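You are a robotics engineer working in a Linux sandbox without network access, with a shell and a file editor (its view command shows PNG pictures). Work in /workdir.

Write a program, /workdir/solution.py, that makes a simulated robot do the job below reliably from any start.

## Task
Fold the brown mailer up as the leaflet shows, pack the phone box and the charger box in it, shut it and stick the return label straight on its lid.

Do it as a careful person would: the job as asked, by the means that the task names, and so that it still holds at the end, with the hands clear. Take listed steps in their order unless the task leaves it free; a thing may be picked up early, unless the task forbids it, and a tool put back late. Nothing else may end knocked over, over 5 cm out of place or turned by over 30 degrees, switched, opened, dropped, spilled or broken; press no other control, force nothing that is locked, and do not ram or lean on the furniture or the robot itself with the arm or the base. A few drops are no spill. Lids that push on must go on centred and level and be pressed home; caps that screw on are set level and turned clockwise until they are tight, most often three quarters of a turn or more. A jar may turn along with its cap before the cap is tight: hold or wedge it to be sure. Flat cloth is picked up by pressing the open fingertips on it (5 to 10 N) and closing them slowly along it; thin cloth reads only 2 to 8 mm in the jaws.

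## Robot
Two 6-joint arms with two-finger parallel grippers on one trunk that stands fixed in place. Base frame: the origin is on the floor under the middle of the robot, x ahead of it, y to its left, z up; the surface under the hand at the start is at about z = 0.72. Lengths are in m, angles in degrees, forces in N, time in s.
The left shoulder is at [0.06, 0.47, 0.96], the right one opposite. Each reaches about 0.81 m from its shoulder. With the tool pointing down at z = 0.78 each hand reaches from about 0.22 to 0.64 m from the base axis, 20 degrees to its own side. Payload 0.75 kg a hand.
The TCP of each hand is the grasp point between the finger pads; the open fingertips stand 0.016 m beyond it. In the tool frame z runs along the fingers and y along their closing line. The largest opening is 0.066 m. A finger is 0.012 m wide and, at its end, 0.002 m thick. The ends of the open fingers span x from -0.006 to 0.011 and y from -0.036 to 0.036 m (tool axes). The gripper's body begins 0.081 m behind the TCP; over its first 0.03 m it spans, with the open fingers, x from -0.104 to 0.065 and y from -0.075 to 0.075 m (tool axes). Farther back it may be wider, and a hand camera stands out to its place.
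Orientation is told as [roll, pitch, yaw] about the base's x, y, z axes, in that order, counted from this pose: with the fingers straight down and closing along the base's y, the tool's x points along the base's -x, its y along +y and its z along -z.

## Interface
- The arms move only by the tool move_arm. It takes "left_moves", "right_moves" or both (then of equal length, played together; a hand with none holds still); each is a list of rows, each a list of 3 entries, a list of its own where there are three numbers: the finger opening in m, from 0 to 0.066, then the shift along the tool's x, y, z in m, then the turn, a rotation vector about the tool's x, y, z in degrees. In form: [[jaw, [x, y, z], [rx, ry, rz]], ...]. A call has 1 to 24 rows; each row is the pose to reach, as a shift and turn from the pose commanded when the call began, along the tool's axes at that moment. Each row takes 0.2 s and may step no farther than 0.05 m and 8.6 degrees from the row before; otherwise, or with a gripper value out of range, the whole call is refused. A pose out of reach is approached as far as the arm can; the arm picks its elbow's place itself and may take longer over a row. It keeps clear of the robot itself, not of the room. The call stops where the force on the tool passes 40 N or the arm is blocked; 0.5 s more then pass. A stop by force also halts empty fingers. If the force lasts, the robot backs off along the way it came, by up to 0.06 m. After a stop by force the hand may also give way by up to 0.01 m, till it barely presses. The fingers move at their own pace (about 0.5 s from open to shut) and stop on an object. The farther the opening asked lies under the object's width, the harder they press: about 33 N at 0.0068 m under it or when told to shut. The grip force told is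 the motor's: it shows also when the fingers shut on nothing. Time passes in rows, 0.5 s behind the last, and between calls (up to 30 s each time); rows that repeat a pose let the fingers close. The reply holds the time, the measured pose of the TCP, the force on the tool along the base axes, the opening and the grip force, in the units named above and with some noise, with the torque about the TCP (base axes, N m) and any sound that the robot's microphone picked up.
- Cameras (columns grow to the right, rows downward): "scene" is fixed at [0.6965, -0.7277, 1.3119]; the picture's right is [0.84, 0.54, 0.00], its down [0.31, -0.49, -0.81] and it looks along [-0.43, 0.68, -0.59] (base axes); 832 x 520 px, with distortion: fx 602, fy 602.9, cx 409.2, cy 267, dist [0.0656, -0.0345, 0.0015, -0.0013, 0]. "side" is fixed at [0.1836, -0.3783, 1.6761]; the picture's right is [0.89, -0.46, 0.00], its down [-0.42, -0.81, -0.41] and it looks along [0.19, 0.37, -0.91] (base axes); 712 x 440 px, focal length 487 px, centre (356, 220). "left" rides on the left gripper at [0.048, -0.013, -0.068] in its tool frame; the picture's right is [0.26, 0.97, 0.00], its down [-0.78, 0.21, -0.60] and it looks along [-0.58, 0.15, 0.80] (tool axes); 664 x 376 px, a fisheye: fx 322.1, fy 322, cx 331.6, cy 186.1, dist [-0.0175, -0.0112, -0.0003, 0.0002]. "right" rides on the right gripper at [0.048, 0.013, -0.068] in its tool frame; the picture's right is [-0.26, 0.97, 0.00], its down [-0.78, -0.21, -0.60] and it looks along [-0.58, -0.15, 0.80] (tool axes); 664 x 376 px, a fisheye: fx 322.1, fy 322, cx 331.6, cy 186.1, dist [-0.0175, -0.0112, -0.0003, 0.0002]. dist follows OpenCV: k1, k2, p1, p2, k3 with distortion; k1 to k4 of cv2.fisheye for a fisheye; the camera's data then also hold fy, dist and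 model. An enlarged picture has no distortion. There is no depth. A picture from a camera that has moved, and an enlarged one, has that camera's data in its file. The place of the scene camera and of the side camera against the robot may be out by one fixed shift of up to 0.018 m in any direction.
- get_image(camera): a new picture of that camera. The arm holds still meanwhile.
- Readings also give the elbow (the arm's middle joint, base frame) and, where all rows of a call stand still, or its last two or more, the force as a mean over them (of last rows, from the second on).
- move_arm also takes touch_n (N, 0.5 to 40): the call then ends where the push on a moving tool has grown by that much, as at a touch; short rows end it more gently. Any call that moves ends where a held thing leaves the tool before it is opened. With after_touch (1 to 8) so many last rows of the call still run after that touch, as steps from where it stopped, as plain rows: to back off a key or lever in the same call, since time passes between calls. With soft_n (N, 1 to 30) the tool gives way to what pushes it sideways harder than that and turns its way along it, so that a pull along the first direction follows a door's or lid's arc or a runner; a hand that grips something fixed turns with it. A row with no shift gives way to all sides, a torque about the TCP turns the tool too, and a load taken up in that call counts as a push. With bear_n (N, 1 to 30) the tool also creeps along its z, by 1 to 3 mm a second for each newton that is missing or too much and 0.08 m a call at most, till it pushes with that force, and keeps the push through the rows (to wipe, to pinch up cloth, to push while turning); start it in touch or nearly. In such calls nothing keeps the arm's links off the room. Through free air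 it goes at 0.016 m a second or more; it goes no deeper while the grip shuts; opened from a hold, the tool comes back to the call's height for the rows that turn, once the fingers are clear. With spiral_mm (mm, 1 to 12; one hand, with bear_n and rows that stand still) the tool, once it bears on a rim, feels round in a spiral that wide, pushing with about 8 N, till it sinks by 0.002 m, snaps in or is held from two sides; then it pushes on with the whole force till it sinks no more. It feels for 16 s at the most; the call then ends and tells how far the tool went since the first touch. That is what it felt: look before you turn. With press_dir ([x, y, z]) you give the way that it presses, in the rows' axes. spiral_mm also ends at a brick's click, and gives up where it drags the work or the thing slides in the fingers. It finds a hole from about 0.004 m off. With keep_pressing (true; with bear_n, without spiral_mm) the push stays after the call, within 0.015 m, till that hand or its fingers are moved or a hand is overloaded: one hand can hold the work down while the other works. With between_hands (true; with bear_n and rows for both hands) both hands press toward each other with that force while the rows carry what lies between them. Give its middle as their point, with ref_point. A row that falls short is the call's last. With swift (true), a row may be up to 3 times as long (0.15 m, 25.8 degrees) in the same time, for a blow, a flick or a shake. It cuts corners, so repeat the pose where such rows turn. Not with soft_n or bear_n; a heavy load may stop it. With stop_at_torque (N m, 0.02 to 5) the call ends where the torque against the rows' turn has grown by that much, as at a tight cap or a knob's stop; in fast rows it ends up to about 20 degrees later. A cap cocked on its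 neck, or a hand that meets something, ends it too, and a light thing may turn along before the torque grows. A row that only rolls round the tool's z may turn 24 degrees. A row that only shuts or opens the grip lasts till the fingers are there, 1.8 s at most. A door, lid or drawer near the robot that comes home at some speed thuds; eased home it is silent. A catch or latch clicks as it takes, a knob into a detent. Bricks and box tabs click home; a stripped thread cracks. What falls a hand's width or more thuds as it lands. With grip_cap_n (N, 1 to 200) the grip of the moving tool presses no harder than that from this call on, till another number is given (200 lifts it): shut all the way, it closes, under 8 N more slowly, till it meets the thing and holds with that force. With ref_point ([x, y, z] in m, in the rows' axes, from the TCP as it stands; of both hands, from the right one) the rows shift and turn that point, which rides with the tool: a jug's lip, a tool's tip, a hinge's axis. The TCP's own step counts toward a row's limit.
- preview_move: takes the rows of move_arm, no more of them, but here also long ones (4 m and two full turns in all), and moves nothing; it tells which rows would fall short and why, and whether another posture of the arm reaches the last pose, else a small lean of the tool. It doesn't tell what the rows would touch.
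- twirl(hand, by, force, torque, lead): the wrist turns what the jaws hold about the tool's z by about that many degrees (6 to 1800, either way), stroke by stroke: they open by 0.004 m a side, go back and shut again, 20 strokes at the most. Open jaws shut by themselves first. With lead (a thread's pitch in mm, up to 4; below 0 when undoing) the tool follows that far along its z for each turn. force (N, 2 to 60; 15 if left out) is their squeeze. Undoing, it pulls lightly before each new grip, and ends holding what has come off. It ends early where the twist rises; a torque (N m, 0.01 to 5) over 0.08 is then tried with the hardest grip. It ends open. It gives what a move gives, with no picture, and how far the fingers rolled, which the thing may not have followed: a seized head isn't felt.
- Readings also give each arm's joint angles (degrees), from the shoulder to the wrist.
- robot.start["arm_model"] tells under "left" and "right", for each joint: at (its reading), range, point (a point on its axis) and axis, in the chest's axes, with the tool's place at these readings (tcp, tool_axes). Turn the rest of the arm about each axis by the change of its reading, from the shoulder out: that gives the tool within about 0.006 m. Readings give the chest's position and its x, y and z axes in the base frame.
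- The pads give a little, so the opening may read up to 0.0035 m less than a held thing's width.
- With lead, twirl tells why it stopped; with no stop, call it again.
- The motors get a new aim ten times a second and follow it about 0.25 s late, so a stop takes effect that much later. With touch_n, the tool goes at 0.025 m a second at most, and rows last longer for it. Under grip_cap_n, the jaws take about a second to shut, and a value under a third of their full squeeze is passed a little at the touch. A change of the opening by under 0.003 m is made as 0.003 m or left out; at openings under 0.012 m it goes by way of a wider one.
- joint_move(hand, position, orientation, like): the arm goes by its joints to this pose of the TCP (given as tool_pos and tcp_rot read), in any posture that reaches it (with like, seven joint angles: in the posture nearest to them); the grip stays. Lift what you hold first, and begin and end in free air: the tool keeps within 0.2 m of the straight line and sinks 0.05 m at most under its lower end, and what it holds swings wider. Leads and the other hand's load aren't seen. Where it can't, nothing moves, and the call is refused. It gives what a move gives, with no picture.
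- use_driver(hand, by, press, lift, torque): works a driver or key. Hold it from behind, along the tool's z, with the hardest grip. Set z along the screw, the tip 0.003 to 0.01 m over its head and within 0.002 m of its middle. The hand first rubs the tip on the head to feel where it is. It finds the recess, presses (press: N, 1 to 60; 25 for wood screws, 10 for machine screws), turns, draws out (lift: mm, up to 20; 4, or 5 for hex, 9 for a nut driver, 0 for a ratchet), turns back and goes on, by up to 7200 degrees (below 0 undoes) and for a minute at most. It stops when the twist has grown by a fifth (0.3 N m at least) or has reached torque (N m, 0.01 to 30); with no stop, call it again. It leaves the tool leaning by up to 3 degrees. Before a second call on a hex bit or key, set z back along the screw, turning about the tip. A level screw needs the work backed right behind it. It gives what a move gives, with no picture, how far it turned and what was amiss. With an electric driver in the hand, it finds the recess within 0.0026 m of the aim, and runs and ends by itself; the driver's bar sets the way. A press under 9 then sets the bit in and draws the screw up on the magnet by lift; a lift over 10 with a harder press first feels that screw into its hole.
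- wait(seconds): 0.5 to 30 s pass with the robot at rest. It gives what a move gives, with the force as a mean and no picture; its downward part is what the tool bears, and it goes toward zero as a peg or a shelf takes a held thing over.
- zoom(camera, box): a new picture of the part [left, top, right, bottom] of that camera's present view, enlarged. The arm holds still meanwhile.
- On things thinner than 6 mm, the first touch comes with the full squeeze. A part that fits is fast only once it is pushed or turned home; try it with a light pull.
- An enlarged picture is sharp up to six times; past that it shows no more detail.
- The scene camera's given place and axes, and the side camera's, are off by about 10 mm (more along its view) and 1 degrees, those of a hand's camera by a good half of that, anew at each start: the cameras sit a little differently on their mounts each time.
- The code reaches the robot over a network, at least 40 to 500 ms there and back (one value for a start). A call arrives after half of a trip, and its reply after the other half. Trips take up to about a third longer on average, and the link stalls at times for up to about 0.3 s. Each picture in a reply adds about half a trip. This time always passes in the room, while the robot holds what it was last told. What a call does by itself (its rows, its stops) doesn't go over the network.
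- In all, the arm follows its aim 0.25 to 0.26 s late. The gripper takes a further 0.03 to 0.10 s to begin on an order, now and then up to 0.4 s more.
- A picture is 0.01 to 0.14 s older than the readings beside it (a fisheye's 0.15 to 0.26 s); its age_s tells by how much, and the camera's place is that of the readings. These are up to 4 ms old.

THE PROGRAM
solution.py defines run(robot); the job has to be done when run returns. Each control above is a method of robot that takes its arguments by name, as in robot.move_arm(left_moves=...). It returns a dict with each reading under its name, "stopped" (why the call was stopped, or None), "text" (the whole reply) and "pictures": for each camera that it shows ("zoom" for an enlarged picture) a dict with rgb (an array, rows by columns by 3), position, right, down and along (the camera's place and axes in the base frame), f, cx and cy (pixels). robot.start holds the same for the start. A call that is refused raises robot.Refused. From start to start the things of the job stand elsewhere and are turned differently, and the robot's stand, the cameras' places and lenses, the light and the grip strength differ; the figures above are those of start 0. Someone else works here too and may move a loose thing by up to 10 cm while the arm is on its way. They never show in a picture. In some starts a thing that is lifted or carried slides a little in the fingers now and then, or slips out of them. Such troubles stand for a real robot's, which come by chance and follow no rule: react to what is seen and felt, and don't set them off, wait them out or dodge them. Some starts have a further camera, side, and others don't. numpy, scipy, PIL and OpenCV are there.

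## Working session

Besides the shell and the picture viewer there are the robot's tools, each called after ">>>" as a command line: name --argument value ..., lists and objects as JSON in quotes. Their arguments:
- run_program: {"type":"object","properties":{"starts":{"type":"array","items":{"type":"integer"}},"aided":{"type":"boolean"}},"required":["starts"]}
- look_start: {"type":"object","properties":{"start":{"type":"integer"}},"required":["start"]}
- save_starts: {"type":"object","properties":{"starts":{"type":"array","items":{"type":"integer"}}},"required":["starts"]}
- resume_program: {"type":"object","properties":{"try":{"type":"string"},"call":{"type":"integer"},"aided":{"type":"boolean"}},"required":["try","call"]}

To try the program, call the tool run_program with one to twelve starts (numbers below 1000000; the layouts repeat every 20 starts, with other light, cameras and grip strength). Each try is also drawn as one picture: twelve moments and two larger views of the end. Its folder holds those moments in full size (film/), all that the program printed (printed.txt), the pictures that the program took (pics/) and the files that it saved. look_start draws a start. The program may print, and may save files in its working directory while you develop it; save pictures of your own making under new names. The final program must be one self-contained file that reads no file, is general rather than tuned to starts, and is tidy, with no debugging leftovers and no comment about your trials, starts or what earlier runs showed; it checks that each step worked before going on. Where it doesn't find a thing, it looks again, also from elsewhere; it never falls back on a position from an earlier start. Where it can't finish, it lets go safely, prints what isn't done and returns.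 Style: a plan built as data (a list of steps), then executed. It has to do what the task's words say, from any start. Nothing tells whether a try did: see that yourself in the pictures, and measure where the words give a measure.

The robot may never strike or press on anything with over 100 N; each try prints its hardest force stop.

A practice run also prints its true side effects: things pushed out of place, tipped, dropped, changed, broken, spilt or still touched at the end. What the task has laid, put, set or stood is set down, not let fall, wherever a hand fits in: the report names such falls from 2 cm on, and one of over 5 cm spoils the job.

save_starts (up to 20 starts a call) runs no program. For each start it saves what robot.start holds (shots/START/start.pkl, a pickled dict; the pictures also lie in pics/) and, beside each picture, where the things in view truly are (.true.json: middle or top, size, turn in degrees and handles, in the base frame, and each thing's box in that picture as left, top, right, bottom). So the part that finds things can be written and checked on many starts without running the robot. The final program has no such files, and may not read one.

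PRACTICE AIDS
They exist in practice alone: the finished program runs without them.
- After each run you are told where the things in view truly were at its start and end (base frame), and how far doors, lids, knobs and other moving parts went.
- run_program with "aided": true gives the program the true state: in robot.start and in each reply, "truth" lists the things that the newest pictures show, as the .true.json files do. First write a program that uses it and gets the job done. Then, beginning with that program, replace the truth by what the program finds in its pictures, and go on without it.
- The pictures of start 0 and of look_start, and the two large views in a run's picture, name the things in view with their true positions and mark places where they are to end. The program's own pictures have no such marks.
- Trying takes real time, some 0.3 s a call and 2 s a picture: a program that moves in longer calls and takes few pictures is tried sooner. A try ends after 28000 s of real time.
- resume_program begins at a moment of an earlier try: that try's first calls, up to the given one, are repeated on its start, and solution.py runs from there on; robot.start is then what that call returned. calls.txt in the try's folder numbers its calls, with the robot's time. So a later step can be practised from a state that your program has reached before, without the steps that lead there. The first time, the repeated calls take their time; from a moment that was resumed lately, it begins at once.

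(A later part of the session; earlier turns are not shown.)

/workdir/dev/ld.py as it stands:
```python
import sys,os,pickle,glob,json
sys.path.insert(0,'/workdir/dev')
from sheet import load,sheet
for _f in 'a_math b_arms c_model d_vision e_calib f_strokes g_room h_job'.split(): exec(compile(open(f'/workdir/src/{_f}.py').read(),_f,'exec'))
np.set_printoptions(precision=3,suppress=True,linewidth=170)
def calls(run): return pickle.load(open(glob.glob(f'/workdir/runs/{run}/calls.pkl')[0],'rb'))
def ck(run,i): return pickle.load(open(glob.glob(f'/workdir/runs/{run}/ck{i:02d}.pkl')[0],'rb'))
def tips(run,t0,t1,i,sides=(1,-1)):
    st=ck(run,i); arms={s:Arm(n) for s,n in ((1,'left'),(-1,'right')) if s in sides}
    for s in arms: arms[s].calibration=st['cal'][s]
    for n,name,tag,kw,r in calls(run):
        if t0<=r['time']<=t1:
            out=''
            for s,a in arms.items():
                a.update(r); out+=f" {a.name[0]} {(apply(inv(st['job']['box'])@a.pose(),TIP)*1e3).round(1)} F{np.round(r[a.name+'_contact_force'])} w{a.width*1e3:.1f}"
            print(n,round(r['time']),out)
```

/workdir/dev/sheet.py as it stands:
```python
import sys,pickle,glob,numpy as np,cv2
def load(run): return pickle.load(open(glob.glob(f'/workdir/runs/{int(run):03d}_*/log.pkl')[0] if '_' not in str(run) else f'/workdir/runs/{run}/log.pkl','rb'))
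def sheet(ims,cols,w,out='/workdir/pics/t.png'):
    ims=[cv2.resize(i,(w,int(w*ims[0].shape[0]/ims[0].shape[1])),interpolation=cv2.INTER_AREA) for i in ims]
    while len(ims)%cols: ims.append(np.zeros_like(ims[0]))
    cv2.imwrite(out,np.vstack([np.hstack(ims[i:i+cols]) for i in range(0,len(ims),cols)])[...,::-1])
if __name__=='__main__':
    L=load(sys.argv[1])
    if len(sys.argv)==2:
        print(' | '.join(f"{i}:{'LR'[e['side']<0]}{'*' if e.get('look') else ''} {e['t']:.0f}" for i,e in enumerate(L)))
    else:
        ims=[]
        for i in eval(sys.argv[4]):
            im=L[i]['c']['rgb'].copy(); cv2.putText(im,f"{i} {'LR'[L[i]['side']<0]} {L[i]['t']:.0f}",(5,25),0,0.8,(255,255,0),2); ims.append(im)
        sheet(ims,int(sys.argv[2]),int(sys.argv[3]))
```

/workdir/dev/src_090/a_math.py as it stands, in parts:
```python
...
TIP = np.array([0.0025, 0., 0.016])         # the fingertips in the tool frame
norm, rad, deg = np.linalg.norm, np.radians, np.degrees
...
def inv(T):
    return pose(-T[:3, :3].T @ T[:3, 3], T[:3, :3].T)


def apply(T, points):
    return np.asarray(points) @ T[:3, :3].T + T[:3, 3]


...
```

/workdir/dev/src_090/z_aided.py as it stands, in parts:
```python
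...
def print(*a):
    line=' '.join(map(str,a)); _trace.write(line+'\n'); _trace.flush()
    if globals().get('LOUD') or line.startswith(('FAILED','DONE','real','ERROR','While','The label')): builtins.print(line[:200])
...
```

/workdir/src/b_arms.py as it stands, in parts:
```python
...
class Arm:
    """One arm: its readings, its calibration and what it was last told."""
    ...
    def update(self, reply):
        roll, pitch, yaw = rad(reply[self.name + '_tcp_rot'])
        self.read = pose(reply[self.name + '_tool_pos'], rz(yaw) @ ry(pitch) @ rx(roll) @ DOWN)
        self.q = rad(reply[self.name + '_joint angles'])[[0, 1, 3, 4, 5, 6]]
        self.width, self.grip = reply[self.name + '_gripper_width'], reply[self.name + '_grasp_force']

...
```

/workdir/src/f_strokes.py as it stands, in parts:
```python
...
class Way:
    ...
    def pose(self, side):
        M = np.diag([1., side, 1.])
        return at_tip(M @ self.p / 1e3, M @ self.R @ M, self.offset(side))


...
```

>>> run_program --starts '[20,21,24,25,27,29,30,31]' --aided true

```text
start 20: the program ran to its end; ended at 1435 s after 897 calls; force stops 0; side effects: none; picture: runs/095_start20/film.png
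truly, at the start (base frame, m): brown mailer middle [0.232, -0.017, 0.721], turned -86.0 degrees; phone box middle [0.59, 0.134, 0.729], turned -25.0 degrees; brown mailer inside top [0.236, -0.017, 0.723], turned -86.0 degrees; charger box middle [0.458, 0.197, 0.729], turned -1.0 degrees; return label middle [0.398, -0.395, 0.795], turned -94.0 degrees; brown mailer left back ear middle [0.309, 0.108, 0.721], turned to 0.0 degrees (shut 90.0, open 0.0); brown mailer right back ear middle [0.324, -0.131, 0.721], turned to 0.0 degrees (shut 90.0, open 0.0); brown mailer right lid wing middle [0.41, -0.114, 0.721], turned to 0.0 degrees (shut 90.0, open 0.0); brown mailer left lid wing middle [0.396, 0.102, 0.721], turned to 0.0 degrees (shut 90.0, open 0.0); brown mailer left wall top middle [0.221, 0.144, 0.721], turned to 0.0 degrees (shut 90.0, open 0.0); brown mailer left outer wall middle [0.224, 0.111, 0.721], turned to -0.0 degrees (shut 90.0, open 0.0); brown mailer left inner wall middle [0.219, 0.176, 0.721], turned to 0.0 degrees (shut 90.0, open 0.0); brown mailer right inner wall middle [0.244, -0.21, 0.721], turned to 0.0 degrees (shut 90.0, open 0.0); brown mailer right wall top middle [0.242, -0.178, 0.721], turned to 0.0 degrees (shut 90.0, open 0.0); brown mailer right outer wall middle [0.24, -0.145, 0.721], turned to -0.0 degrees (shut 90.0, open 0.0); brown mailer back wall middle [0.318, -0.011, 0.721], turned to -0.0 degrees (shut 90.0, open 0.0)
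truly, at the end (base frame, m): brown mailer middle [0.448, 0.012, 0.721], turned -89.0 degrees; phone box middle [0.46, 0.014, 0.732], turned -89.0 degrees; brown mailer inside top [0.452, 0.012, 0.723], turned -89.0 degrees; charger box middle [0.459, 0.2, 0.729], turned 0.0 degrees; return label middle [0.398, -0.395, 0.795], turned -94.0 degrees; brown mailer right lid wing middle [0.508, -0.096, 0.836], turned to 0.2 degrees (shut 90.0, open 0.0); brown mailer left lid wing middle [0.506, 0.121, 0.836], turned to 0.5 degrees (shut 90.0, open 0.0); brown mailer right wall top middle [0.449, -0.083, 0.78], turned to 92.2 degrees (shut 90.0, open 0.0); brown mailer left wall top middle [0.447, 0.108, 0.781], turned to 88.3 degrees (shut 90.0, open 0.0); brown mailer right outer wall middle [0.449, -0.086, 0.751], turned to 89.5 degrees (shut 90.0, open 0.0); brown mailer right front ear middle [0.418, -0.083, 0.75], turned to 89.5 degrees (shut 90.0, open 0.0); brown mailer right inner wall middle [0.449, -0.079, 0.751], turned to 87.1 degrees (shut 90.0, open 0.0); brown mailer left outer wall middle [0.447, 0.111, 0.751], turned to 89.5 degrees (shut 90.0, open 0.0); brown mailer right back ear middle [0.481, -0.083, 0.75], turned to 89.5 degrees (shut 90.0, open 0.0); label feeder middle [0.441, -0.398, 0.757], turned -94.0 degrees; brown mailer left front ear middle [0.416, 0.107, 0.75], turned to 89.5 degrees (shut 90.0, open 0.0)
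truly, parts that move: brown mailer left back ear turns from 90 (shut) to 0 (open) degrees: 0 at the start, -20.8 to 154 on the way, 89.5 at the end; brown mailer right back ear turns from 90 (shut) to 0 (open) degrees: 0 at the start, -29.4 to 169.8 on the way, 89.5 at the end; brown mailer right lid wing turns from 90 (shut) to 0 (open) degrees: 0 at the start, 0 to 0.3 on the way, 0.2 at the end; brown mailer left lid wing turns from 90 (shut) to 0 (open) degrees: 0 at the start, 0 to 0.7 on the way, 0.5 at the end; brown mailer left wall top turns from 90 (shut) to 0 (open) degrees: 0 at the start, -0.5 to 96.8 on the way, 88.3 at the end; brown mailer left outer wall turns from 90 (shut) to 0 (open) degrees: -0 at the start, -4.3 to 90.5 on the way, 89.5 at the end; brown mailer left inner wall turns from 90 (shut) to 0 (open) degrees: 0 at the start, 0 to 110.8 on the way, 91 at the end; brown mailer right inner wall turns from 90 (shut) to 0 (open) degrees: 0 at the start, -0.2 to 109.5 on the way, 87.1 at the end
While trying to pack the charger box: something is in the left hand's way
While trying to pack the charger box: something is in the left hand's way
While trying to pack the charger box: something is in the left hand's way
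While trying to pack the charger box: something is in the left hand's way
FAILED pack the charger box
real 922

start 21: the program ran to its end; ended at 1868 s after 926 calls; force stops 0; side effects: none; picture: runs/095_start21/film.png
truly, at the start (base frame, m): brown mailer middle [0.282, -0.057, 0.721], turned -65.0 degrees; phone box middle [0.543, 0.196, 0.729], turned -96.0 degrees; brown mailer inside top [0.286, -0.056, 0.723], turned -65.0 degrees; charger box middle [0.353, 0.224, 0.729], turned -21.0 degrees; return label middle [0.373, -0.357, 0.795], turned -66.0 degrees; brown mailer left back ear middle [0.309, 0.087, 0.721], turned to 0.0 degrees (shut 90.0, open 0.0); brown mailer left lid wing middle [0.392, 0.113, 0.721], turned to 0.0 degrees (shut 90.0, open 0.0); brown mailer left outer wall middle [0.228, 0.059, 0.721], turned to -0.0 degrees (shut 90.0, open 0.0); brown mailer left wall top middle [0.215, 0.089, 0.721], turned to 0.0 degrees (shut 90.0, open 0.0); brown mailer left inner wall middle [0.201, 0.118, 0.721], turned to 0.0 degrees (shut 90.0, open 0.0); brown mailer back wall middle [0.36, -0.021, 0.721], turned to -0.0 degrees (shut 90.0, open 0.0); brown mailer lid middle [0.437, 0.014, 0.721], turned to -0.0 degrees (shut 90.0, open 0.0); brown mailer tuck flap middle [0.51, 0.048, 0.721], turned to -0.0 degrees (shut 90.0, open 0.0); brown mailer right outer wall middle [0.335, -0.173, 0.721], turned to -0.0 degrees (shut 90.0, open 0.0); brown mailer right wall top middle [0.349, -0.203, 0.721], turned to 0.0 degrees (shut 90.0, open 0.0); brown mailer left front ear middle [0.155, 0.016, 0.721], turned to -0.0 degrees (shut 90.0, open 0.0)
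truly, at the end (base frame, m): brown mailer middle [0.402, 0.013, 0.721], turned -82.0 degrees; phone box middle [0.414, 0.008, 0.732], turned -82.0 degrees; charger box middle [0.395, 0.013, 0.75], turned -82.0 degrees; return label middle [0.404, -0.01, 0.78], turned -80.0 degrees; label feeder middle [0.412, -0.34, 0.757], turned -66.0 degrees; brown mailer left wall top middle [0.389, 0.107, 0.781], turned to 89.0 degrees (shut 90.0, open 0.0); brown mailer right wall top middle [0.416, -0.082, 0.78], turned to 93.3 degrees (shut 90.0, open 0.0); brown mailer left outer wall middle [0.388, 0.11, 0.751], turned to 89.5 degrees (shut 90.0, open 0.0); brown mailer right outer wall middle [0.416, -0.085, 0.751], turned to 89.5 degrees (shut 90.0, open 0.0); brown mailer left lid wing middle [0.39, 0.099, 0.757], turned to 88.9 degrees (shut 90.0, open 0.0); brown mailer left inner wall middle [0.389, 0.103, 0.752], turned to 90.4 degrees (shut 90.0, open 0.0); brown mailer right lid wing middle [0.415, -0.074, 0.756], turned to 88.9 degrees (shut 90.0, open 0.0); brown mailer left back ear middle [0.419, 0.111, 0.749], turned to 89.5 degrees (shut 90.0, open 0.0); brown mailer right inner wall middle [0.415, -0.078, 0.751], turned to 86.0 degrees (shut 90.0, open 0.0); brown mailer right front ear middle [0.384, -0.086, 0.75], turned to 89.5 degrees (shut 90.0, open 0.0); brown mailer lid middle [0.403, 0.013, 0.778], turned to 91.3 degrees (shut 90.0, open 0.0)
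truly, parts that move: brown mailer left back ear turns from 90 (shut) to 0 (open) degrees: 0 at the start, -28.3 to 168.9 on the way, 89.5 at the end; brown mailer left lid wing turns from 90 (shut) to 0 (open) degrees: 0 at the start, -0.2 to 97.1 on the way, 88.9 at the end; brown mailer left outer wall turns from 90 (shut) to 0 (open) degrees: -0 at the start, -0.2 to 90.7 on the way, 89.5 at the end; brown mailer left wall top turns from 90 (shut) to 0 (open) degrees: 0 at the start, 0 to 98.5 on the way, 89 at the end; brown mailer left inner wall turns from 90 (shut) to 0 (open) degrees: 0 at the start, 0 to 111.1 on the way, 90.4 at the end; brown mailer back wall turns from 90 (shut) to 0 (open) degrees: -0 at the start, -0.4 to 91.3 on the way, 91.1 at the end; brown mailer lid turns from 90 (shut) to 0 (open) degrees: -0 at the start, -6.3 to 91.3 on the way, 91.3 at the end; brown mailer tuck flap turns from 90 (shut) to 0 (open) degrees: -0 at the start, -1.3 to 124.9 on the way, 88.3 at the end
DONE @ 926
real 1121

start 24: the program ran to its end; ended at 1581 s after 872 calls; force stops 0; side effects: none; picture: runs/095_start24/film.png
truly, at the start (base frame, m): brown mailer middle [0.294, 0.004, 0.721], turned -84.0 degrees; phone box middle [0.471, 0.245, 0.729], turned 47.0 degrees; brown mailer inside top [0.298, 0.004, 0.723], turned -84.0 degrees; charger box middle [0.588, 0.176, 0.729], turned 5.0 degrees; return label middle [0.452, -0.274, 0.795], turned -110.0 degrees; brown mailer left outer wall middle [0.282, 0.131, 0.721], turned to -0.0 degrees (shut 90.0, open 0.0); brown mailer left wall top middle [0.278, 0.164, 0.721], turned to 0.0 degrees (shut 90.0, open 0.0); brown mailer left back ear middle [0.367, 0.131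, 0.721], turned to 0.0 degrees (shut 90.0, open 0.0); brown mailer right outer wall middle [0.307, -0.124, 0.721], turned to -0.0 degrees (shut 90.0, open 0.0); brown mailer left inner wall middle [0.275, 0.196, 0.721], turned to 0.0 degrees (shut 90.0, open 0.0); brown mailer right back ear middle [0.39, -0.107, 0.721], turned to 0.0 degrees (shut 90.0, open 0.0); brown mailer right wall top middle [0.31, -0.156, 0.721], turned to 0.0 degrees (shut 90.0, open 0.0); brown mailer right inner wall middle [0.314, -0.189, 0.721], turned to 0.0 degrees (shut 90.0, open 0.0); brown mailer left front ear middle [0.198, 0.114, 0.721], turned to -0.0 degrees (shut 90.0, open 0.0); brown mailer back wall middle [0.38, 0.012, 0.721], turned to -0.0 degrees (shut 90.0, open 0.0); brown mailer right front ear middle [0.222, -0.124, 0.721], turned to -0.0 degrees (shut 90.0, open 0.0)
truly, at the end (base frame, m): brown mailer middle [0.409, 0.027, 0.721], turned -80.0 degrees; phone box middle [0.419, 0.027, 0.732], turned -80.0 degrees; brown mailer inside top [0.413, 0.028, 0.723], turned -80.0 degrees; charger box middle [0.401, 0.029, 0.75], turned -82.0 degrees; return label middle [0.416, 0.006, 0.78], turned -81.0 degrees; label feeder middle [0.493, -0.289, 0.757], turned -110.0 degrees; brown mailer right wall top middle [0.425, -0.067, 0.78], turned to 94.8 degrees (shut 90.0, open 0.0); brown mailer left wall top middle [0.393, 0.121, 0.781], turned to 89.3 degrees (shut 90.0, open 0.0); brown mailer right outer wall middle [0.425, -0.07, 0.751], turned to 89.6 degrees (shut 90.0, open 0.0); brown mailer left outer wall middle [0.392, 0.124, 0.751], turned to 89.5 degrees (shut 90.0, open 0.0); brown mailer right lid wing middle [0.424, -0.059, 0.756], turned to 88.4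 degrees (shut 90.0, open 0.0); brown mailer left lid wing middle [0.395, 0.114, 0.757], turned to 88.9 degrees (shut 90.0, open 0.0); brown mailer right inner wall middle [0.424, -0.063, 0.751], turned to 85.0 degrees (shut 90.0, open 0.0); brown mailer left inner wall middle [0.394, 0.117, 0.752], turned to 90.0 degrees (shut 90.0, open 0.0); brown mailer right front ear middle [0.393, -0.072, 0.75], turned to 89.5 degrees (shut 90.0, open 0.0); brown mailer left back ear middle [0.424, 0.126, 0.749], turned to 89.5 degrees (shut 90.0, open 0.0)
truly, parts that move: brown mailer left outer wall turns from 90 (shut) to 0 (open) degrees: -0 at the start, -0.2 to 90.6 on the way, 89.5 at the end; brown mailer left wall top turns from 90 (shut) to 0 (open) degrees: 0 at the start, -0.1 to 96.3 on the way, 89.3 at the end; brown mailer left back ear turns from 90 (shut) to 0 (open) degrees: 0 at the start, -28.6 to 167.2 on the way, 89.5 at the end; brown mailer right outer wall turns from 90 (shut) to 0 (open) degrees: -0 at the start, -3.7 to 90.3 on the way, 89.6 at the end; brown mailer left inner wall turns from 90 (shut) to 0 (open) degrees: 0 at the start, 0 to 111.5 on the way, 90 at the end; brown mailer right back ear turns from 90 (shut) to 0 (open) degrees: 0 at the start, -19.3 to 162.9 on the way, 89.5 at the end; brown mailer right wall top turns from 90 (shut) to 0 (open) degrees: 0 at the start, -0.3 to 97.7 on the way, 94.8 at the end; brown mailer right inner wall turns from 90 (shut) to 0 (open) degrees: 0 at the start, 0 to 108 on the way, 85 at the end
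While trying to pack the charger box: a pose is out of the left arm's reach
DONE @ 872
real 1003

start 25: the program ran to its end; ended at 1483 s after 801 calls; force stops 0; side effects: none; picture: runs/095_start25/film.png
truly, at the start (base frame, m): brown mailer middle [0.275, 0.039, 0.721], turned -120.0 degrees; phone box middle [0.508, 0.264, 0.729], turned 86.0 degrees; brown mailer inside top [0.278, 0.037, 0.723], turned -120.0 degrees; charger box middle [0.41, 0.29, 0.729], turned -76.0 degrees; return label middle [0.424, -0.302, 0.795], turned -102.0 degrees; brown mailer left inner wall middle [0.371, 0.206, 0.721], turned to 0.0 degrees (shut 90.0, open 0.0); brown mailer left wall top middle [0.355, 0.178, 0.721], turned to 0.0 degrees (shut 90.0, open 0.0); brown mailer left outer wall middle [0.338, 0.15, 0.721], turned to -0.0 degrees (shut 90.0, open 0.0); brown mailer left back ear middle [0.408, 0.101, 0.721], turned to 0.0 degrees (shut 90.0, open 0.0); brown mailer left front ear middle [0.261, 0.185, 0.721], turned to -0.0 degrees (shut 90.0, open 0.0); brown mailer left lid wing middle [0.477, 0.048, 0.721], turned to 0.0 degrees (shut 90.0, open 0.0); brown mailer back wall middle [0.35, -0.004, 0.721], turned to -0.0 degrees (shut 90.0, open 0.0); brown mailer front wall middle [0.2, 0.081, 0.721], turned to 0.0 degrees (shut 90.0, open 0.0); brown mailer right lid wing middle [0.37, -0.141, 0.721], turned to 0.0 degrees (shut 90.0, open 0.0); brown mailer right back ear middle [0.289, -0.107, 0.721], turned to 0.0 degrees (shut 90.0, open 0.0); brown mailer lid middle [0.423, -0.046, 0.721], turned to -0.0 degrees (shut 90.0, open 0.0)
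truly, at the end (base frame, m): brown mailer middle [0.412, 0.003, 0.721], turned -83.0 degrees; phone box middle [0.424, 0.005, 0.732], turned 97.0 degrees; brown mailer inside top [0.416, 0.003, 0.723], turned -83.0 degrees; charger box middle [0.408, 0.005, 0.75], turned -82.0 degrees; return label middle [0.418, -0.02, 0.78], turned -83.0 degrees; label feeder middle [0.466, -0.312, 0.757], turned -102.0 degrees; brown mailer left wall top middle [0.401, 0.097, 0.781], turned to 86.4 degrees (shut 90.0, open 0.0); brown mailer right wall top middle [0.424, -0.092, 0.78], turned to 93.2 degrees (shut 90.0, open 0.0); brown mailer left outer wall middle [0.401, 0.101, 0.751], turned to 89.5 degrees (shut 90.0, open 0.0); brown mailer right outer wall middle [0.424, -0.095, 0.751], turned to 89.5 degrees (shut 90.0, open 0.0); brown mailer left lid wing middle [0.403, 0.09, 0.757], turned to 88.9 degrees (shut 90.0, open 0.0); brown mailer left inner wall middle [0.401, 0.093, 0.752], turned to 92.9 degrees (shut 90.0, open 0.0); brown mailer left back ear middle [0.432, 0.101, 0.749], turned to 89.5 degrees (shut 90.0, open 0.0); brown mailer left front ear middle [0.369, 0.093, 0.75], turned to 89.5 degrees (shut 90.0, open 0.0); brown mailer right lid wing middle [0.424, -0.084, 0.756], turned to 88.9 degrees (shut 90.0, open 0.0); brown mailer right inner wall middle [0.423, -0.088, 0.751], turned to 86.1 degrees (shut 90.0, open 0.0)
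truly, parts that move: brown mailer left inner wall turns from 90 (shut) to 0 (open) degrees: 0 at the start, 0 to 118.7 on the way, 92.9 at the end; brown mailer left wall top turns from 90 (shut) to 0 (open) degrees: 0 at the start, -0.2 to 93.7 on the way, 86.4 at the end; brown mailer left outer wall turns from 90 (shut) to 0 (open) degrees: -0 at the start, -0.2 to 90.5 on the way, 89.5 at the end; brown mailer left back ear turns from 90 (shut) to 0 (open) degrees: 0 at the start, -26.4 to 164 on the way, 89.5 at the end; brown mailer left front ear turns from 90 (shut) to 0 (open) degrees: -0 at the start, -19.4 to 163.9 on the way, 89.5 at the end; brown mailer left lid wing turns from 90 (shut) to 0 (open) degrees: 0 at the start, -0.2 to 95.5 on the way, 88.9 at the end; brown mailer back wall turns from 90 (shut) to 0 (open) degrees: -0 at the start, -0.3 to 91.8 on the way, 91 at the end; brown mailer front wall turns from 90 (shut) to 0 (open) degrees: 0 at the start, 0 to 146.2 on the way, 89.3 at the end
DONE @ 801
real 962

start 27: the program ran to its end; ended at 1505 s after 876 calls; force stops 0; side effects: none; picture: runs/095_start27/film.png
truly, at the start (base frame, m): brown mailer middle [0.357, 0.071, 0.721], turned -106.0 degrees; phone box middle [0.569, 0.298, 0.729], turned 69.0 degrees; brown mailer inside top [0.361, 0.07, 0.723], turned -106.0 degrees; charger box middle [0.314, 0.309, 0.729], turned -54.0 degrees; return label middle [0.478, -0.252, 0.795], turned -70.0 degrees; brown mailer right outer wall middle [0.321, -0.051, 0.721], turned to -0.0 degrees (shut 90.0, open 0.0); brown mailer right front ear middle [0.242, -0.02, 0.721], turned to -0.0 degrees (shut 90.0, open 0.0); brown mailer right wall top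 middle [0.312, -0.083, 0.721], turned to 0.0 degrees (shut 90.0, open 0.0); brown mailer right inner wall middle [0.303, -0.114, 0.721], turned to 0.0 degrees (shut 90.0, open 0.0); brown mailer left inner wall middle [0.412, 0.257, 0.721], turned to 0.0 degrees (shut 90.0, open 0.0); brown mailer left wall top middle [0.403, 0.226, 0.721], turned to 0.0 degrees (shut 90.0, open 0.0); brown mailer right back ear middle [0.405, -0.067, 0.721], turned to 0.0 degrees (shut 90.0, open 0.0); brown mailer left outer wall middle [0.393, 0.194, 0.721], turned to -0.0 degrees (shut 90.0, open 0.0); brown mailer front wall middle [0.275, 0.096, 0.721], turned to 0.0 degrees (shut 90.0, open 0.0); brown mailer left front ear middle [0.31, 0.21, 0.721], turned to -0.0 degrees (shut 90.0, open 0.0); brown mailer left back ear middle [0.472, 0.163, 0.721], turned to 0.0 degrees (shut 90.0, open 0.0)
truly, at the end (base frame, m): brown mailer middle [0.406, 0.002, 0.721], turned -91.0 degrees; phone box middle [0.416, 0.002, 0.732], turned -91.0 degrees; charger box middle [0.401, 0.005, 0.75], turned -89.0 degrees; return label middle [0.405, -0.022, 0.78], turned -91.0 degrees; label feeder middle [0.518, -0.238, 0.757], turned -70.0 degrees; brown mailer right wall top middle [0.404, -0.093, 0.78], turned to 93.5 degrees (shut 90.0, open 0.0); brown mailer left wall top middle [0.408, 0.097, 0.781], turned to 89.6 degrees (shut 90.0, open 0.0); silver charging socket middle [0.405, -0.355, 0.722], turned -90.0 degrees; brown mailer right outer wall middle [0.404, -0.097, 0.751], turned to 89.5 degrees (shut 90.0, open 0.0); blue battery cover middle [0.325, -0.36, 0.724], turned -90.0 degrees; brown mailer left outer wall middle [0.408, 0.1, 0.751], turned to 89.5 degrees (shut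 90.0, open 0.0); brown mailer right lid wing middle [0.404, -0.085, 0.756], turned to 88.9 degrees (shut 90.0, open 0.0); brown mailer right front ear middle [0.372, -0.092, 0.75], turned to 89.5 degrees (shut 90.0, open 0.0); brown mailer right inner wall middle [0.404, -0.089, 0.751], turned to 85.8 degrees (shut 90.0, open 0.0); brown mailer right back ear middle [0.435, -0.094, 0.749], turned to 89.5 degrees (shut 90.0, open 0.0); brown mailer left lid wing middle [0.409, 0.089, 0.757], turned to 88.9 degrees (shut 90.0, open 0.0)
truly, parts that move: brown mailer right outer wall turns from 90 (shut) to 0 (open) degrees: -0 at the start, -3.7 to 90.4 on the way, 89.5 at the end; brown mailer right front ear turns from 90 (shut) to 0 (open) degrees: -0 at the start, -21.6 to 164.8 on the way, 89.5 at the end; brown mailer right wall top turns from 90 (shut) to 0 (open) degrees: 0 at the start, -0.1 to 96.9 on the way, 93.5 at the end; brown mailer right inner wall turns from 90 (shut) to 0 (open) degrees: 0 at the start, 0 to 106.6 on the way, 85.8 at the end; brown mailer left inner wall turns from 90 (shut) to 0 (open) degrees: 0 at the start, 0 to 110.7 on the way, 89.7 at the end; brown mailer left wall top turns from 90 (shut) to 0 (open) degrees: 0 at the start, -0.3 to 97.2 on the way, 89.6 at the end; brown mailer right back ear turns from 90 (shut) to 0 (open) degrees: 0 at the start, -20.5 to 171.2 on the way, 89.5 at the end; brown mailer left outer wall turns from 90 (shut) to 0 (open) degrees: -0 at the start, -0.2 to 90.6 on the way, 89.5 at the end
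DONE @ 876
real 944

start 29: the program ran to its end; ended at 1602 s after 868 calls; force stops 0; side effects: none; picture: runs/095_start29/film.png
truly, at the start (base frame, m): brown mailer middle [0.342, -0.013, 0.721], turned -113.0 degrees; phone box middle [0.529, 0.198, 0.729], turned 114.0 degrees; brown mailer inside top [0.345, -0.015, 0.723], turned -113.0 degrees; charger box middle [0.266, 0.251, 0.729], turned -116.0 degrees; return label middle [0.485, -0.296, 0.795], turned -103.0 degrees; brown mailer left inner wall middle [0.416, 0.165, 0.721], turned to 0.0 degrees (shut 90.0, open 0.0); brown mailer left wall top middle [0.403, 0.136, 0.721], turned to 0.0 degrees (shut 90.0, open 0.0); brown mailer left outer wall middle [0.391, 0.105, 0.721], turned to -0.0 degrees (shut 90.0, open 0.0); brown mailer left front ear middle [0.309, 0.13, 0.721], turned to -0.0 degrees (shut 90.0, open 0.0); brown mailer left back ear middle [0.466, 0.065, 0.721], turned to 0.0 degrees (shut 90.0, open 0.0); brown mailer right outer wall middle [0.292, -0.131, 0.721], turned to -0.0 degrees (shut 90.0, open 0.0); brown mailer right back ear middle [0.374, -0.156, 0.721], turned to 0.0 degrees (shut 90.0, open 0.0); brown mailer right wall top middle [0.28, -0.162, 0.721], turned to 0.0 degrees (shut 90.0, open 0.0); brown mailer left lid wing middle [0.541, 0.022, 0.721], turned to 0.0 degrees (shut 90.0, open 0.0); brown mailer right inner wall middle [0.267, -0.191, 0.721], turned to 0.0 degrees (shut 90.0, open 0.0); brown mailer right front ear middle [0.217, -0.091, 0.721], turned to -0.0 degrees (shut 90.0, open 0.0)
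truly, at the end (base frame, m): brown mailer middle [0.403, -0.002, 0.721], turned -74.0 degrees; phone box middle [0.412, 0.002, 0.732], turned 105.0 degrees; brown mailer inside top [0.407, -0.001, 0.723], turned -74.0 degrees; charger box middle [0.397, -0.003, 0.75], turned -75.0 degrees; return label middle [0.41, -0.023, 0.78], turned -75.0 degrees; label feeder middle [0.526, -0.306, 0.757], turned -103.0 degrees; brown mailer right wall top middle [0.429, -0.094, 0.78], turned to 94.8 degrees (shut 90.0, open 0.0); brown mailer left wall top middle [0.378, 0.089, 0.78], turned to 92.8 degrees (shut 90.0, open 0.0); brown mailer right outer wall middle [0.43, -0.097, 0.751], turned to 89.6 degrees (shut 90.0, open 0.0); brown mailer right front ear middle [0.398, -0.102, 0.75], turned to 89.5 degrees (shut 90.0, open 0.0); brown mailer left outer wall middle [0.377, 0.093, 0.751], turned to 89.5 degrees (shut 90.0, open 0.0); brown mailer right lid wing middle [0.427, -0.086, 0.756], turned to 88.9 degrees (shut 90.0, open 0.0); brown mailer right inner wall middle [0.428, -0.09, 0.751], turned to 84.5 degrees (shut 90.0, open 0.0); brown mailer left back ear middle [0.408, 0.098, 0.749], turned to 89.5 degrees (shut 90.0, open 0.0); brown mailer right back ear middle [0.459, -0.086, 0.749], turned to 89.5 degrees (shut 90.0, open 0.0); brown mailer left lid wing middle [0.38, 0.082, 0.757], turned to 88.9 degrees (shut 90.0, open 0.0)
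truly, parts that move: brown mailer left inner wall turns from 90 (shut) to 0 (open) degrees: 0 at the start, 0 to 111.4 on the way, 86.5 at the end; brown mailer left wall top turns from 90 (shut) to 0 (open) degrees: 0 at the start, -0.3 to 96.4 on the way, 92.8 at the end; brown mailer left outer wall turns from 90 (shut) to 0 (open) degrees: -0 at the start, -3.7 to 90.8 on the way, 89.5 at the end; brown mailer left front ear turns from 90 (shut) to 0 (open) degrees: -0 at the start, -25 to 166.6 on the way, 89.5 at the end; brown mailer left back ear turns from 90 (shut) to 0 (open) degrees: 0 at the start, -19.6 to 165.2 on the way, 89.5 at the end; brown mailer right outer wall turns from 90 (shut) to 0 (open) degrees: -0 at the start, -0.2 to 90.3 on the way, 89.6 at the end; brown mailer right back ear turns from 90 (shut) to 0 (open) degrees: 0 at the start, -28.2 to 171.1 on the way, 89.5 at the end; brown mailer right wall top turns from 90 (shut) to 0 (open) degrees: 0 at the start, -0.3 to 97.8 on the way, 94.8 at the end
While trying to raise the front wall: the ear has not come up
While trying to crease the tuck flap: the left hand does not hold what it should
DONE @ 868
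real 1040

start 30: the program ran to its end; ended at 1766 s after 997 calls; force stops 0; side effects: none; picture: runs/095_start30/film.png
truly, at the start (base frame, m): brown mailer middle [0.289, 0.063, 0.721], turned -117.0 degrees; phone box middle [0.588, 0.257, 0.729], turned 97.0 degrees; brown mailer inside top [0.293, 0.062, 0.723], turned -117.0 degrees; charger box middle [0.586, 0.107, 0.729], turned 72.0 degrees; return label middle [0.439, -0.277, 0.795], turned -108.0 degrees; brown mailer left inner wall middle [0.376, 0.236, 0.721], turned to 0.0 degrees (shut 90.0, open 0.0); brown mailer left wall top middle [0.361, 0.207, 0.721], turned to 0.0 degrees (shut 90.0, open 0.0); brown mailer left outer wall middle [0.347, 0.178, 0.721], turned to -0.0 degrees (shut 90.0, open 0.0); brown mailer left back ear middle [0.419, 0.133, 0.721], turned to 0.0 degrees (shut 90.0, open 0.0); brown mailer left front ear middle [0.267, 0.209, 0.721], turned to -0.0 degrees (shut 90.0, open 0.0); brown mailer left lid wing middle [0.491, 0.084, 0.721], turned to 0.0 degrees (shut 90.0, open 0.0); brown mailer right back ear middle [0.311, -0.082, 0.721], turned to 0.0 degrees (shut 90.0, open 0.0); brown mailer right outer wall middle [0.232, -0.051, 0.721], turned to -0.0 degrees (shut 90.0, open 0.0); brown mailer right wall top middle [0.217, -0.08, 0.721], turned to 0.0 degrees (shut 90.0, open 0.0); brown mailer right inner wall middle [0.202, -0.109, 0.721], turned to 0.0 degrees (shut 90.0, open 0.0); brown mailer right lid wing middle [0.393, -0.111, 0.721], turned to 0.0 degrees (shut 90.0, open 0.0)
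truly, at the end (base frame, m): brown mailer middle [0.409, -0.006, 0.721], turned -88.0 degrees; phone box middle [0.421, -0.005, 0.732], turned 92.0 degrees; brown mailer inside top [0.413, -0.005, 0.723], turned -88.0 degrees; charger box middle [0.403, 0.0, 0.75], turned 92.0 degrees; return label middle [0.411, -0.027, 0.78], turned -89.0 degrees; label feeder middle [0.48, -0.29, 0.757], turned -108.0 degrees; brown mailer left wall top middle [0.406, 0.09, 0.78], turned to 91.9 degrees (shut 90.0, open 0.0); brown mailer right wall top middle [0.412, -0.101, 0.78], turned to 93.8 degrees (shut 90.0, open 0.0); brown mailer left outer wall middle [0.406, 0.093, 0.751], turned to 89.5 degrees (shut 90.0, open 0.0); brown mailer right outer wall middle [0.413, -0.104, 0.751], turned to 89.5 degrees (shut 90.0, open 0.0); brown mailer left lid wing middle [0.407, 0.082, 0.757], turned to 88.9 degrees (shut 90.0, open 0.0); brown mailer right lid wing middle [0.413, -0.093, 0.756], turned to 88.9 degrees (shut 90.0, open 0.0); brown mailer left inner wall middle [0.406, 0.086, 0.751], turned to 87.4 degrees (shut 90.0, open 0.0); brown mailer right inner wall middle [0.412, -0.097, 0.751], turned to 85.5 degrees (shut 90.0, open 0.0); brown mailer left back ear middle [0.437, 0.091, 0.749], turned to 89.5 degrees (shut 90.0, open 0.0); brown mailer left front ear middle [0.375, 0.088, 0.75], turned to 89.5 degrees (shut 90.0, open 0.0)
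truly, parts that move: brown mailer left inner wall turns from 90 (shut) to 0 (open) degrees: 0 at the start, 0 to 110.7 on the way, 87.4 at the end; brown mailer left wall top turns from 90 (shut) to 0 (open) degrees: 0 at the start, -0.5 to 96.3 on the way, 91.9 at the end; brown mailer left outer wall turns from 90 (shut) to 0 (open) degrees: -0 at the start, -0.2 to 90.6 on the way, 89.5 at the end; brown mailer left back ear turns from 90 (shut) to 0 (open) degrees: 0 at the start, -28.2 to 153.8 on the way, 89.5 at the end; brown mailer left front ear turns from 90 (shut) to 0 (open) degrees: -0 at the start, -25.1 to 167 on the way, 89.5 at the end; brown mailer left lid wing turns from 90 (shut) to 0 (open) degrees: 0 at the start, 0 to 95 on the way, 88.9 at the end; brown mailer right back ear turns from 90 (shut) to 0 (open) degrees: 0 at the start, -22.1 to 160.2 on the way, 89.5 at the end; brown mailer right outer wall turns from 90 (shut) to 0 (open) degrees: -0 at the start, -3.5 to 90.4 on the way, 89.5 at the end
While trying to pack the phone box: the left hand does not hold what it should
DONE @ 997
real 1123

start 31: the program ran to its end; ended at 1471 s after 773 calls; force stops 0; side effects: none; picture: runs/095_start31/film.png
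truly, at the start (base frame, m): brown mailer middle [0.331, 0.017, 0.721], turned -72.0 degrees; phone box middle [0.518, 0.291, 0.729], turned -125.0 degrees; brown mailer inside top [0.335, 0.018, 0.723], turned -72.0 degrees; charger box middle [0.394, 0.333, 0.729], turned 93.0 degrees; return label middle [0.491, -0.229, 0.795], turned -101.0 degrees; brown mailer front wall middle [0.25, -0.01, 0.721], turned to 0.0 degrees (shut 90.0, open 0.0); brown mailer left lid wing middle [0.46, 0.174, 0.721], turned to 0.0 degrees (shut 90.0, open 0.0); brown mailer right front ear middle [0.289, -0.124, 0.721], turned to -0.0 degrees (shut 90.0, open 0.0); brown mailer right outer wall middle [0.372, -0.105, 0.721], turned to -0.0 degrees (shut 90.0, open 0.0); brown mailer right wall top middle [0.382, -0.136, 0.721], turned to 0.0 degrees (shut 90.0, open 0.0); brown mailer left back ear middle [0.374, 0.157, 0.721], turned to 0.0 degrees (shut 90.0, open 0.0); brown mailer right inner wall middle [0.392, -0.167, 0.721], turned to 0.0 degrees (shut 90.0, open 0.0); brown mailer back wall middle [0.413, 0.044, 0.721], turned to -0.0 degrees (shut 90.0, open 0.0); brown mailer right back ear middle [0.45, -0.071, 0.721], turned to 0.0 degrees (shut 90.0, open 0.0); brown mailer left front ear middle [0.213, 0.104, 0.721], turned to -0.0 degrees (shut 90.0, open 0.0); brown mailer left outer wall middle [0.291, 0.138, 0.721], turned to -0.0 degrees (shut 90.0, open 0.0)
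truly, at the end (base frame, m): brown mailer middle [0.404, 0.01, 0.721], turned -89.0 degrees; phone box middle [0.414, 0.014, 0.732], turned 91.0 degrees; brown mailer inside top [0.408, 0.01, 0.723], turned -89.0 degrees; charger box middle [0.399, 0.014, 0.75], turned 91.0 degrees; return label middle [0.404, -0.013, 0.78], turned -89.0 degrees; brown mailer right wall top middle [0.406, -0.085, 0.78], turned to 93.8 degrees (shut 90.0, open 0.0); brown mailer left wall top middle [0.401, 0.105, 0.781], turned to 85.0 degrees (shut 90.0, open 0.0); label feeder middle [0.533, -0.237, 0.757], turned -101.0 degrees; brown mailer right outer wall middle [0.406, -0.088, 0.751], turned to 89.5 degrees (shut 90.0, open 0.0); brown mailer left outer wall middle [0.401, 0.109, 0.751], turned to 89.5 degrees (shut 90.0, open 0.0); brown mailer right lid wing middle [0.406, -0.077, 0.756], turned to 88.9 degrees (shut 90.0, open 0.0); brown mailer right inner wall middle [0.406, -0.081, 0.751], turned to 85.6 degrees (shut 90.0, open 0.0); brown mailer left inner wall middle [0.401, 0.101, 0.752], turned to 94.3 degrees (shut 90.0, open 0.0); brown mailer right front ear middle [0.374, -0.086, 0.75], turned to 89.5 degrees (shut 90.0, open 0.0); brown mailer left lid wing middle [0.402, 0.097, 0.757], turned to 88.9 degrees (shut 90.0, open 0.0); brown mailer left back ear middle [0.432, 0.106, 0.749], turned to 89.5 degrees (shut 90.0, open 0.0)
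truly, parts that move: brown mailer front wall turns from 90 (shut) to 0 (open) degrees: 0 at the start, 0 to 143.8 on the way, 89.3 at the end; brown mailer left lid wing turns from 90 (shut) to 0 (open) degrees: 0 at the start, -0.3 to 95.9 on the way, 88.9 at the end; brown mailer right front ear turns from 90 (shut) to 0 (open) degrees: -0 at the start, -20.8 to 167.3 on the way, 89.5 at the end; brown mailer right outer wall turns from 90 (shut) to 0 (open) degrees: -0 at the start, -2.1 to 90.4 on the way, 89.5 at the end; brown mailer right wall top turns from 90 (shut) to 0 (open) degrees: 0 at the start, -0.5 to 97.6 on the way, 93.8 at the end; brown mailer left back ear turns from 90 (shut) to 0 (open) degrees: 0 at the start, -26.6 to 161.6 on the way, 89.5 at the end; brown mailer right inner wall turns from 90 (shut) to 0 (open) degrees: 0 at the start, 0 to 117.2 on the way, 85.6 at the end; brown mailer back wall turns from 90 (shut) to 0 (open) degrees: -0 at the start, -0 to 91.3 on the way, 91.1 at the end
DONE @ 773
real 946
```

```bash
cd /workdir; sed -n '/^12 pack/,$p' runs/095_start20/trace.txt | cut -c1-150; echo; sed -n '/^13 pack/,/^14/p' runs/095_start24/trace.txt | cut -c1-150; echo; sed -n '/^12 pack/,/^13/p' runs/095_start30/trace.txt | cut -c1-150
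```

```text
12 pack the phone box @645
  1089s #74 topR=90 innerR=90 | moved [-1  1] 0 
  plan 67 opt0 [0.405 0.04 ] 8 tow=0 gap 34 margin 6 lee 6 things 4
  1121s #76  | moved [1 1] 1 
  plan 39 opt0 [0.406 0.042] 9 tow=None gap 32 margin 7 lee 7 things 4
    grasp 17 [ 0.21  0.   -0.98] 58
  1167s #79  | moved [-11  -8] 1 
    in box: phone 0.88 [11.  5.] -78.9
13 pack the charger box @705
  1173s #81  | moved [0 0] 0 
    in box: charger 0.50 [8. 5.] -83.6
  plan 64 opt0 [0.435 0.02 ] -8 tow=0 gap 62 margin 29 lee 5 things 3
  1208s #83  | moved [1 3] 0 
  plan 41 opt0 [0.436 0.023] -8 tow=None gap 58 margin 30 lee 6 things 3
    grasp 0 [ 0.  0. -1.] 40
    at [('perform', 449), ('do_arrive', 501)] call 748 t 1236 #86
While trying to pack the charger box: something is in the left hand's way
    at [('pack', 1970), ('perform', 449), ('do_arrive', 501)] call 759 t 1253 #88
  1259s #90  | moved [ 2 -1] 1 
  1263s #92  | moved [0 1] 0 
    in box: charger 0.50 [9. 4.] 78.5
  plan 43 opt0 [0.438 0.022] -7 tow=None gap 58 margin 33 lee 5 things 3
    grasp 0 [ 0.  0. -1.] 40
    at [('perform', 449), ('do_arrive', 501)] call 793 t 1297 #95
While trying to pack the charger box: something is in the left hand's way
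    at [('pack', 1970), ('perform', 449), ('do_arrive', 501)] call 804 t 1314 #97
  1319s #99  | moved [1 0] 0 
  1323s #101  | moved [ 0 -1] 0 
    in box: charger 0.51 [10.  5.] 82.9
  plan 39 opt0 [0.439 0.021] -7 tow=None gap 62 margin 34 lee 5 things 3
    grasp 0 [ 0.  0. -1.] 40
    at [('perform', 449), ('do_arrive', 501)] call 836 t 1355 #104
While trying to pack the charger box: something is in the left hand's way
    at [('pack', 1970), ('perform', 449), ('do_arrive', 501)] call 847 t 1371 #106
  1377s #108  | moved [14 -4] 6 
  1381s #110  | moved [-1  0] 0 
    in box: charger 0.48 [7. 4.] 83.6
  plan 56 opt0 [0.452 0.015] -1 tow=None gap 68 margin 52 lee 3 things 3
    grasp 0 [ 0.  0. -1.] 40
    at [('perform', 449), ('do_arrive', 501)] call 878 t 1413 #113
While trying to pack the charger box: something is in the left hand's way
    at [('pack', 1970), ('perform', 449), ('do_arrive', 501)] call 889 t 1429 #115
  1435s #117  | moved [ 3 -1] 1 
FAILED pack the charger box
settles [1.7 1.9 0.9]
real 922

13 pack the charger box @581
  1099s #68  | moved [0 0] 0 
    in box: charger 0.51 [7. 2.] -93.4
  plan 18 opt0 [0.406 0.004] -1 tow=None gap 99 margin 5 lee 4 things 3
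    seen charger [0.593 0.168] -176.0
    grasp 6 [ 0.21  0.   -0.98] 40
    at [('perform', 449), ('do_go', 472), ('move', 326)] call 597 t 1121 #71
While trying to pack the charger box: a pose is out of the left arm's reach
    at [('pack', 1970), ('perform', 449), ('do_go', 472)] call 608 t 1137 #73
    seen charger [0.61  0.179] -97.0
  1146s #75  | moved [0 0] 0 
  1151s #77  | moved [0 0] 0 
    in box: charger 0.52 [7. 2.] -93.1
  plan 37 opt0 [0.405 0.03 ] 8 tow=0 gap 99 margin 6 lee 6 things 3
    seen charger [0.596 0.173] -177.0
  1182s #79  | moved [-2  0] -1 
  plan 14 opt0 [0.404 0.03 ] 7 tow=None gap 99 margin 4 lee 6 things 3
    grasp 6 [ 0.21  0.   -0.98] 40
  1228s #82  | moved [ 5 -1] 2 
    in box: charger 0.82 [-6.  4.] -89.3
14 fold the wings in @672

12 pack the phone box @563
  1061s #59 front_earR=90 topR=90 | moved [-1  1] 0 
  plan 31 opt0 [0.41 0.  ] 0 tow=0 gap 89 margin 10 lee 7 things 4
  1090s #61  | moved [-2  2] 1 
  plan 3 opt0 [0.408 0.002] 1 tow=None gap 94 margin 8 lee 8 things 4
    grasp 0 [ 0.  0. -1.] 58
   ! 1113 row 5 (left hand): the held thing left the tool
While trying to pack the phone box: the left hand does not hold what it should
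    at [('pack', 1969), ('perform', 449), ('do_feel', 496)] call 603 t 1115 #64
  1123s #66  | moved [0 0] 0 
  1128s #68  | moved [0 0] 0 
  plan 3 opt0 [0.408 0.002] 1 tow=None gap 94 margin 8 lee 8 things 4
    grasp 0 [ 0.  0. -1.] 58
  1182s #71  | moved [-2  3] 1 
    in box: phone 0.83 [10. -2.] 91.1
13 pack the charger box @652
```

View /workdir/runs/095_start20/film.png

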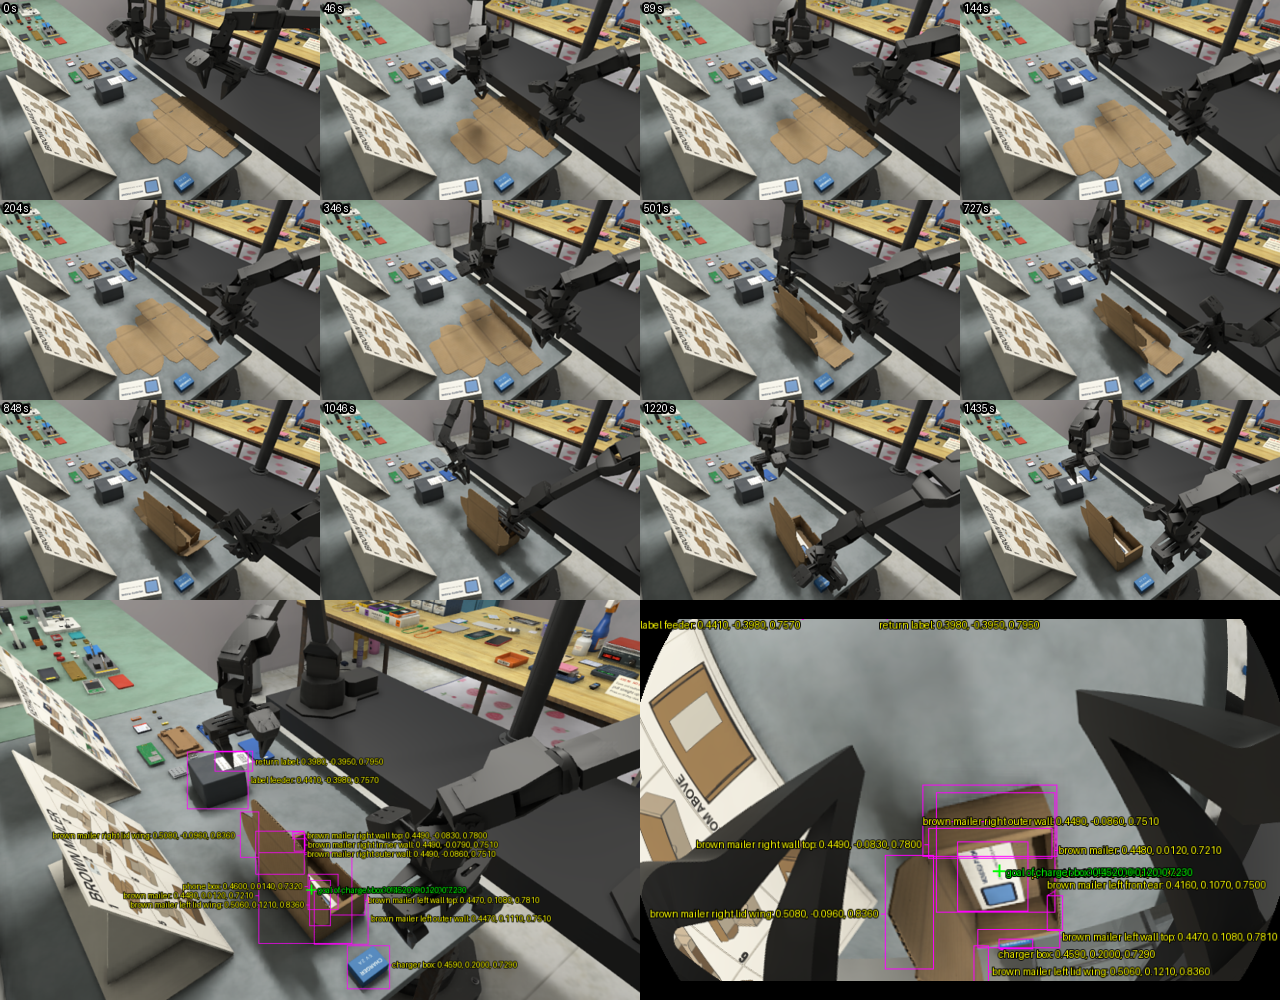

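```bash
cd /workdir; cat > /tmp/a.py <<'E'
exec(open('/workdir/dev/ld.py').read())
run='095_start20'
L=pickle.load(open(f'/workdir/runs/{run}/log.pkl','rb'))
box=L[83]['box']; st=ck(run,13); a=Arm('left'); a.calibration=st['cal'][1]
for n,name,tag,kw,r in calls(run):
    if 1218<=r['time']<=1254:
        a.update(r); T=inv(box)@a.pose(); print(n,name[:5],round(r['time']),(apply(T,TIP)*1e3).round(1),T[:3,2].round(2),'F',np.round(r['left_contact_force']),f'w{a.width*1e3:.1f}',deg(a.q).round(),len(kw.get('left_moves',[])))
E
python3 /tmp/a.py; python3 dev/sheet.py 095_start20 2 600 "[84,85,86,88]"
```

```text
738 move_ 1218 [  3.7 178.1   3.3] [-0.    0.01 -1.  ] F [-5.  3.  2.] w66.0 [33. 46. 83.  1. 54. 32.] 5
739 move_ 1219 [  4.9 175.1   3.7] [ 0. -0. -1.] F [-3.  3.  2.] w66.0 [33. 46. 83.  2. 53. 32.] 2
740 move_ 1220 [  5.  176.3   3.8] [ 0.  0. -1.] F [-0. -2. -2.] w66.0 [33. 46. 83.  2. 53. 32.] 2
741 move_ 1222 [  5.3 175.9   4.3] [ 0. -0. -1.] F [-0. -1. -0.] w38.9 [33. 46. 83.  2. 53. 32.] 5
742 move_ 1225 [-42.6 170.8 116.9] [ 0.  0. -1.] F [ 6. -4. -2.] w38.9 [36. 27. 92.  2. 63. 36.] 10
743 move_ 1226 [-41.7 246.2 117.1] [-0.  0. -1.] F [ 5. -2. -2.] w38.9 [ 27.  22. 101.   2.  59.  27.] 3
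744 joint 1228 [-29.4 247.9 110.2] [ 0.08 -0.   -1.  ] F [ 5. -3. -2.] w38.9 [ 28.  22. 103.  -0.  53. -68.] 0
745 move_ 1232 [-7.3  0.1 90.7] [ 0.09 -0.   -1.  ] F [-4.  4.  0.] w38.9 [ 51.  53.  51.  -2.  75. -45.] 20
746 move_ 1233 [-9.6  0.8 88.9] [ 0.08  0.   -1.  ] F [-3.  4.  0.] w38.9 [ 51.  53.  51.  -2.  75. -45.] 2
747 move_ 1234 [-8.3 -0.3 89.8] [ 0.09 -0.   -1.  ] F [-6.  7.  0.] w38.9 [ 51.  53.  51.  -2.  75. -45.] 2
748 move_ 1236 [16.3 -4.1 67.7] [ 0.15 -0.03 -0.99] F [ 0.  2. 15.] w38.9 [ 50.  56.  49.  -3.  70. -45.] 8
749 wait 1238 [17.2 -4.8 67.5] [ 0.15 -0.04 -0.99] F [ 2. -2. 15.] w38.9 [ 50.  56.  49.  -3.  69. -45.] 0
752 move_ 1240 [17.5 -5.1 69.2] [ 0.15 -0.04 -0.99] F [-2.  2. -3.] w38.9 [ 50.  56.  48.  -3.  70. -45.] 5
753 move_ 1241 [  7.7  -3.4 136.8] [ 0.15 -0.03 -0.99] F [ 1. -1. -3.] w38.9 [ 50.  50.  47.  -3.  77. -45.] 6
754 move_ 1244 [  7.4 246.2 135.7] [ 0.14 -0.03 -0.99] F [ 5. -3. -2.] w38.9 [ 26.  23.  96.   0.  55. -70.] 9
755 joint 1246 [-42.2 245.2 117. ] [-0.  0. -1.] F [ 6. -3. -2.] w38.9 [ 27.  22. 101.   2.  60.  26.] 0
756 move_ 1248 [  4.8 177.2  35.4] [-0. -0. -1.] F [-5.  3.  2.] w38.9 [33. 42. 83.  2. 57. 32.] 7
757 move_ 1250 [  6.  176.9   6.5] [-0. -0. -1.] F [-5.  2.  2.] w38.9 [33. 46. 83.  2. 54. 32.] 6
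758 move_ 1251 [  6.2 176.8   4.7] [-0. -0. -1.] F [-5.  2.  2.] w65.7 [33. 46. 83.  2. 54. 32.] 4
759 move_ 1253 [-42.5 245.9 117.5] [-0.01 -0.   -1.  ] F [ 5. -4. -1.] w65.7 [ 27.  22. 101.   2.  60.  27.] 8
```

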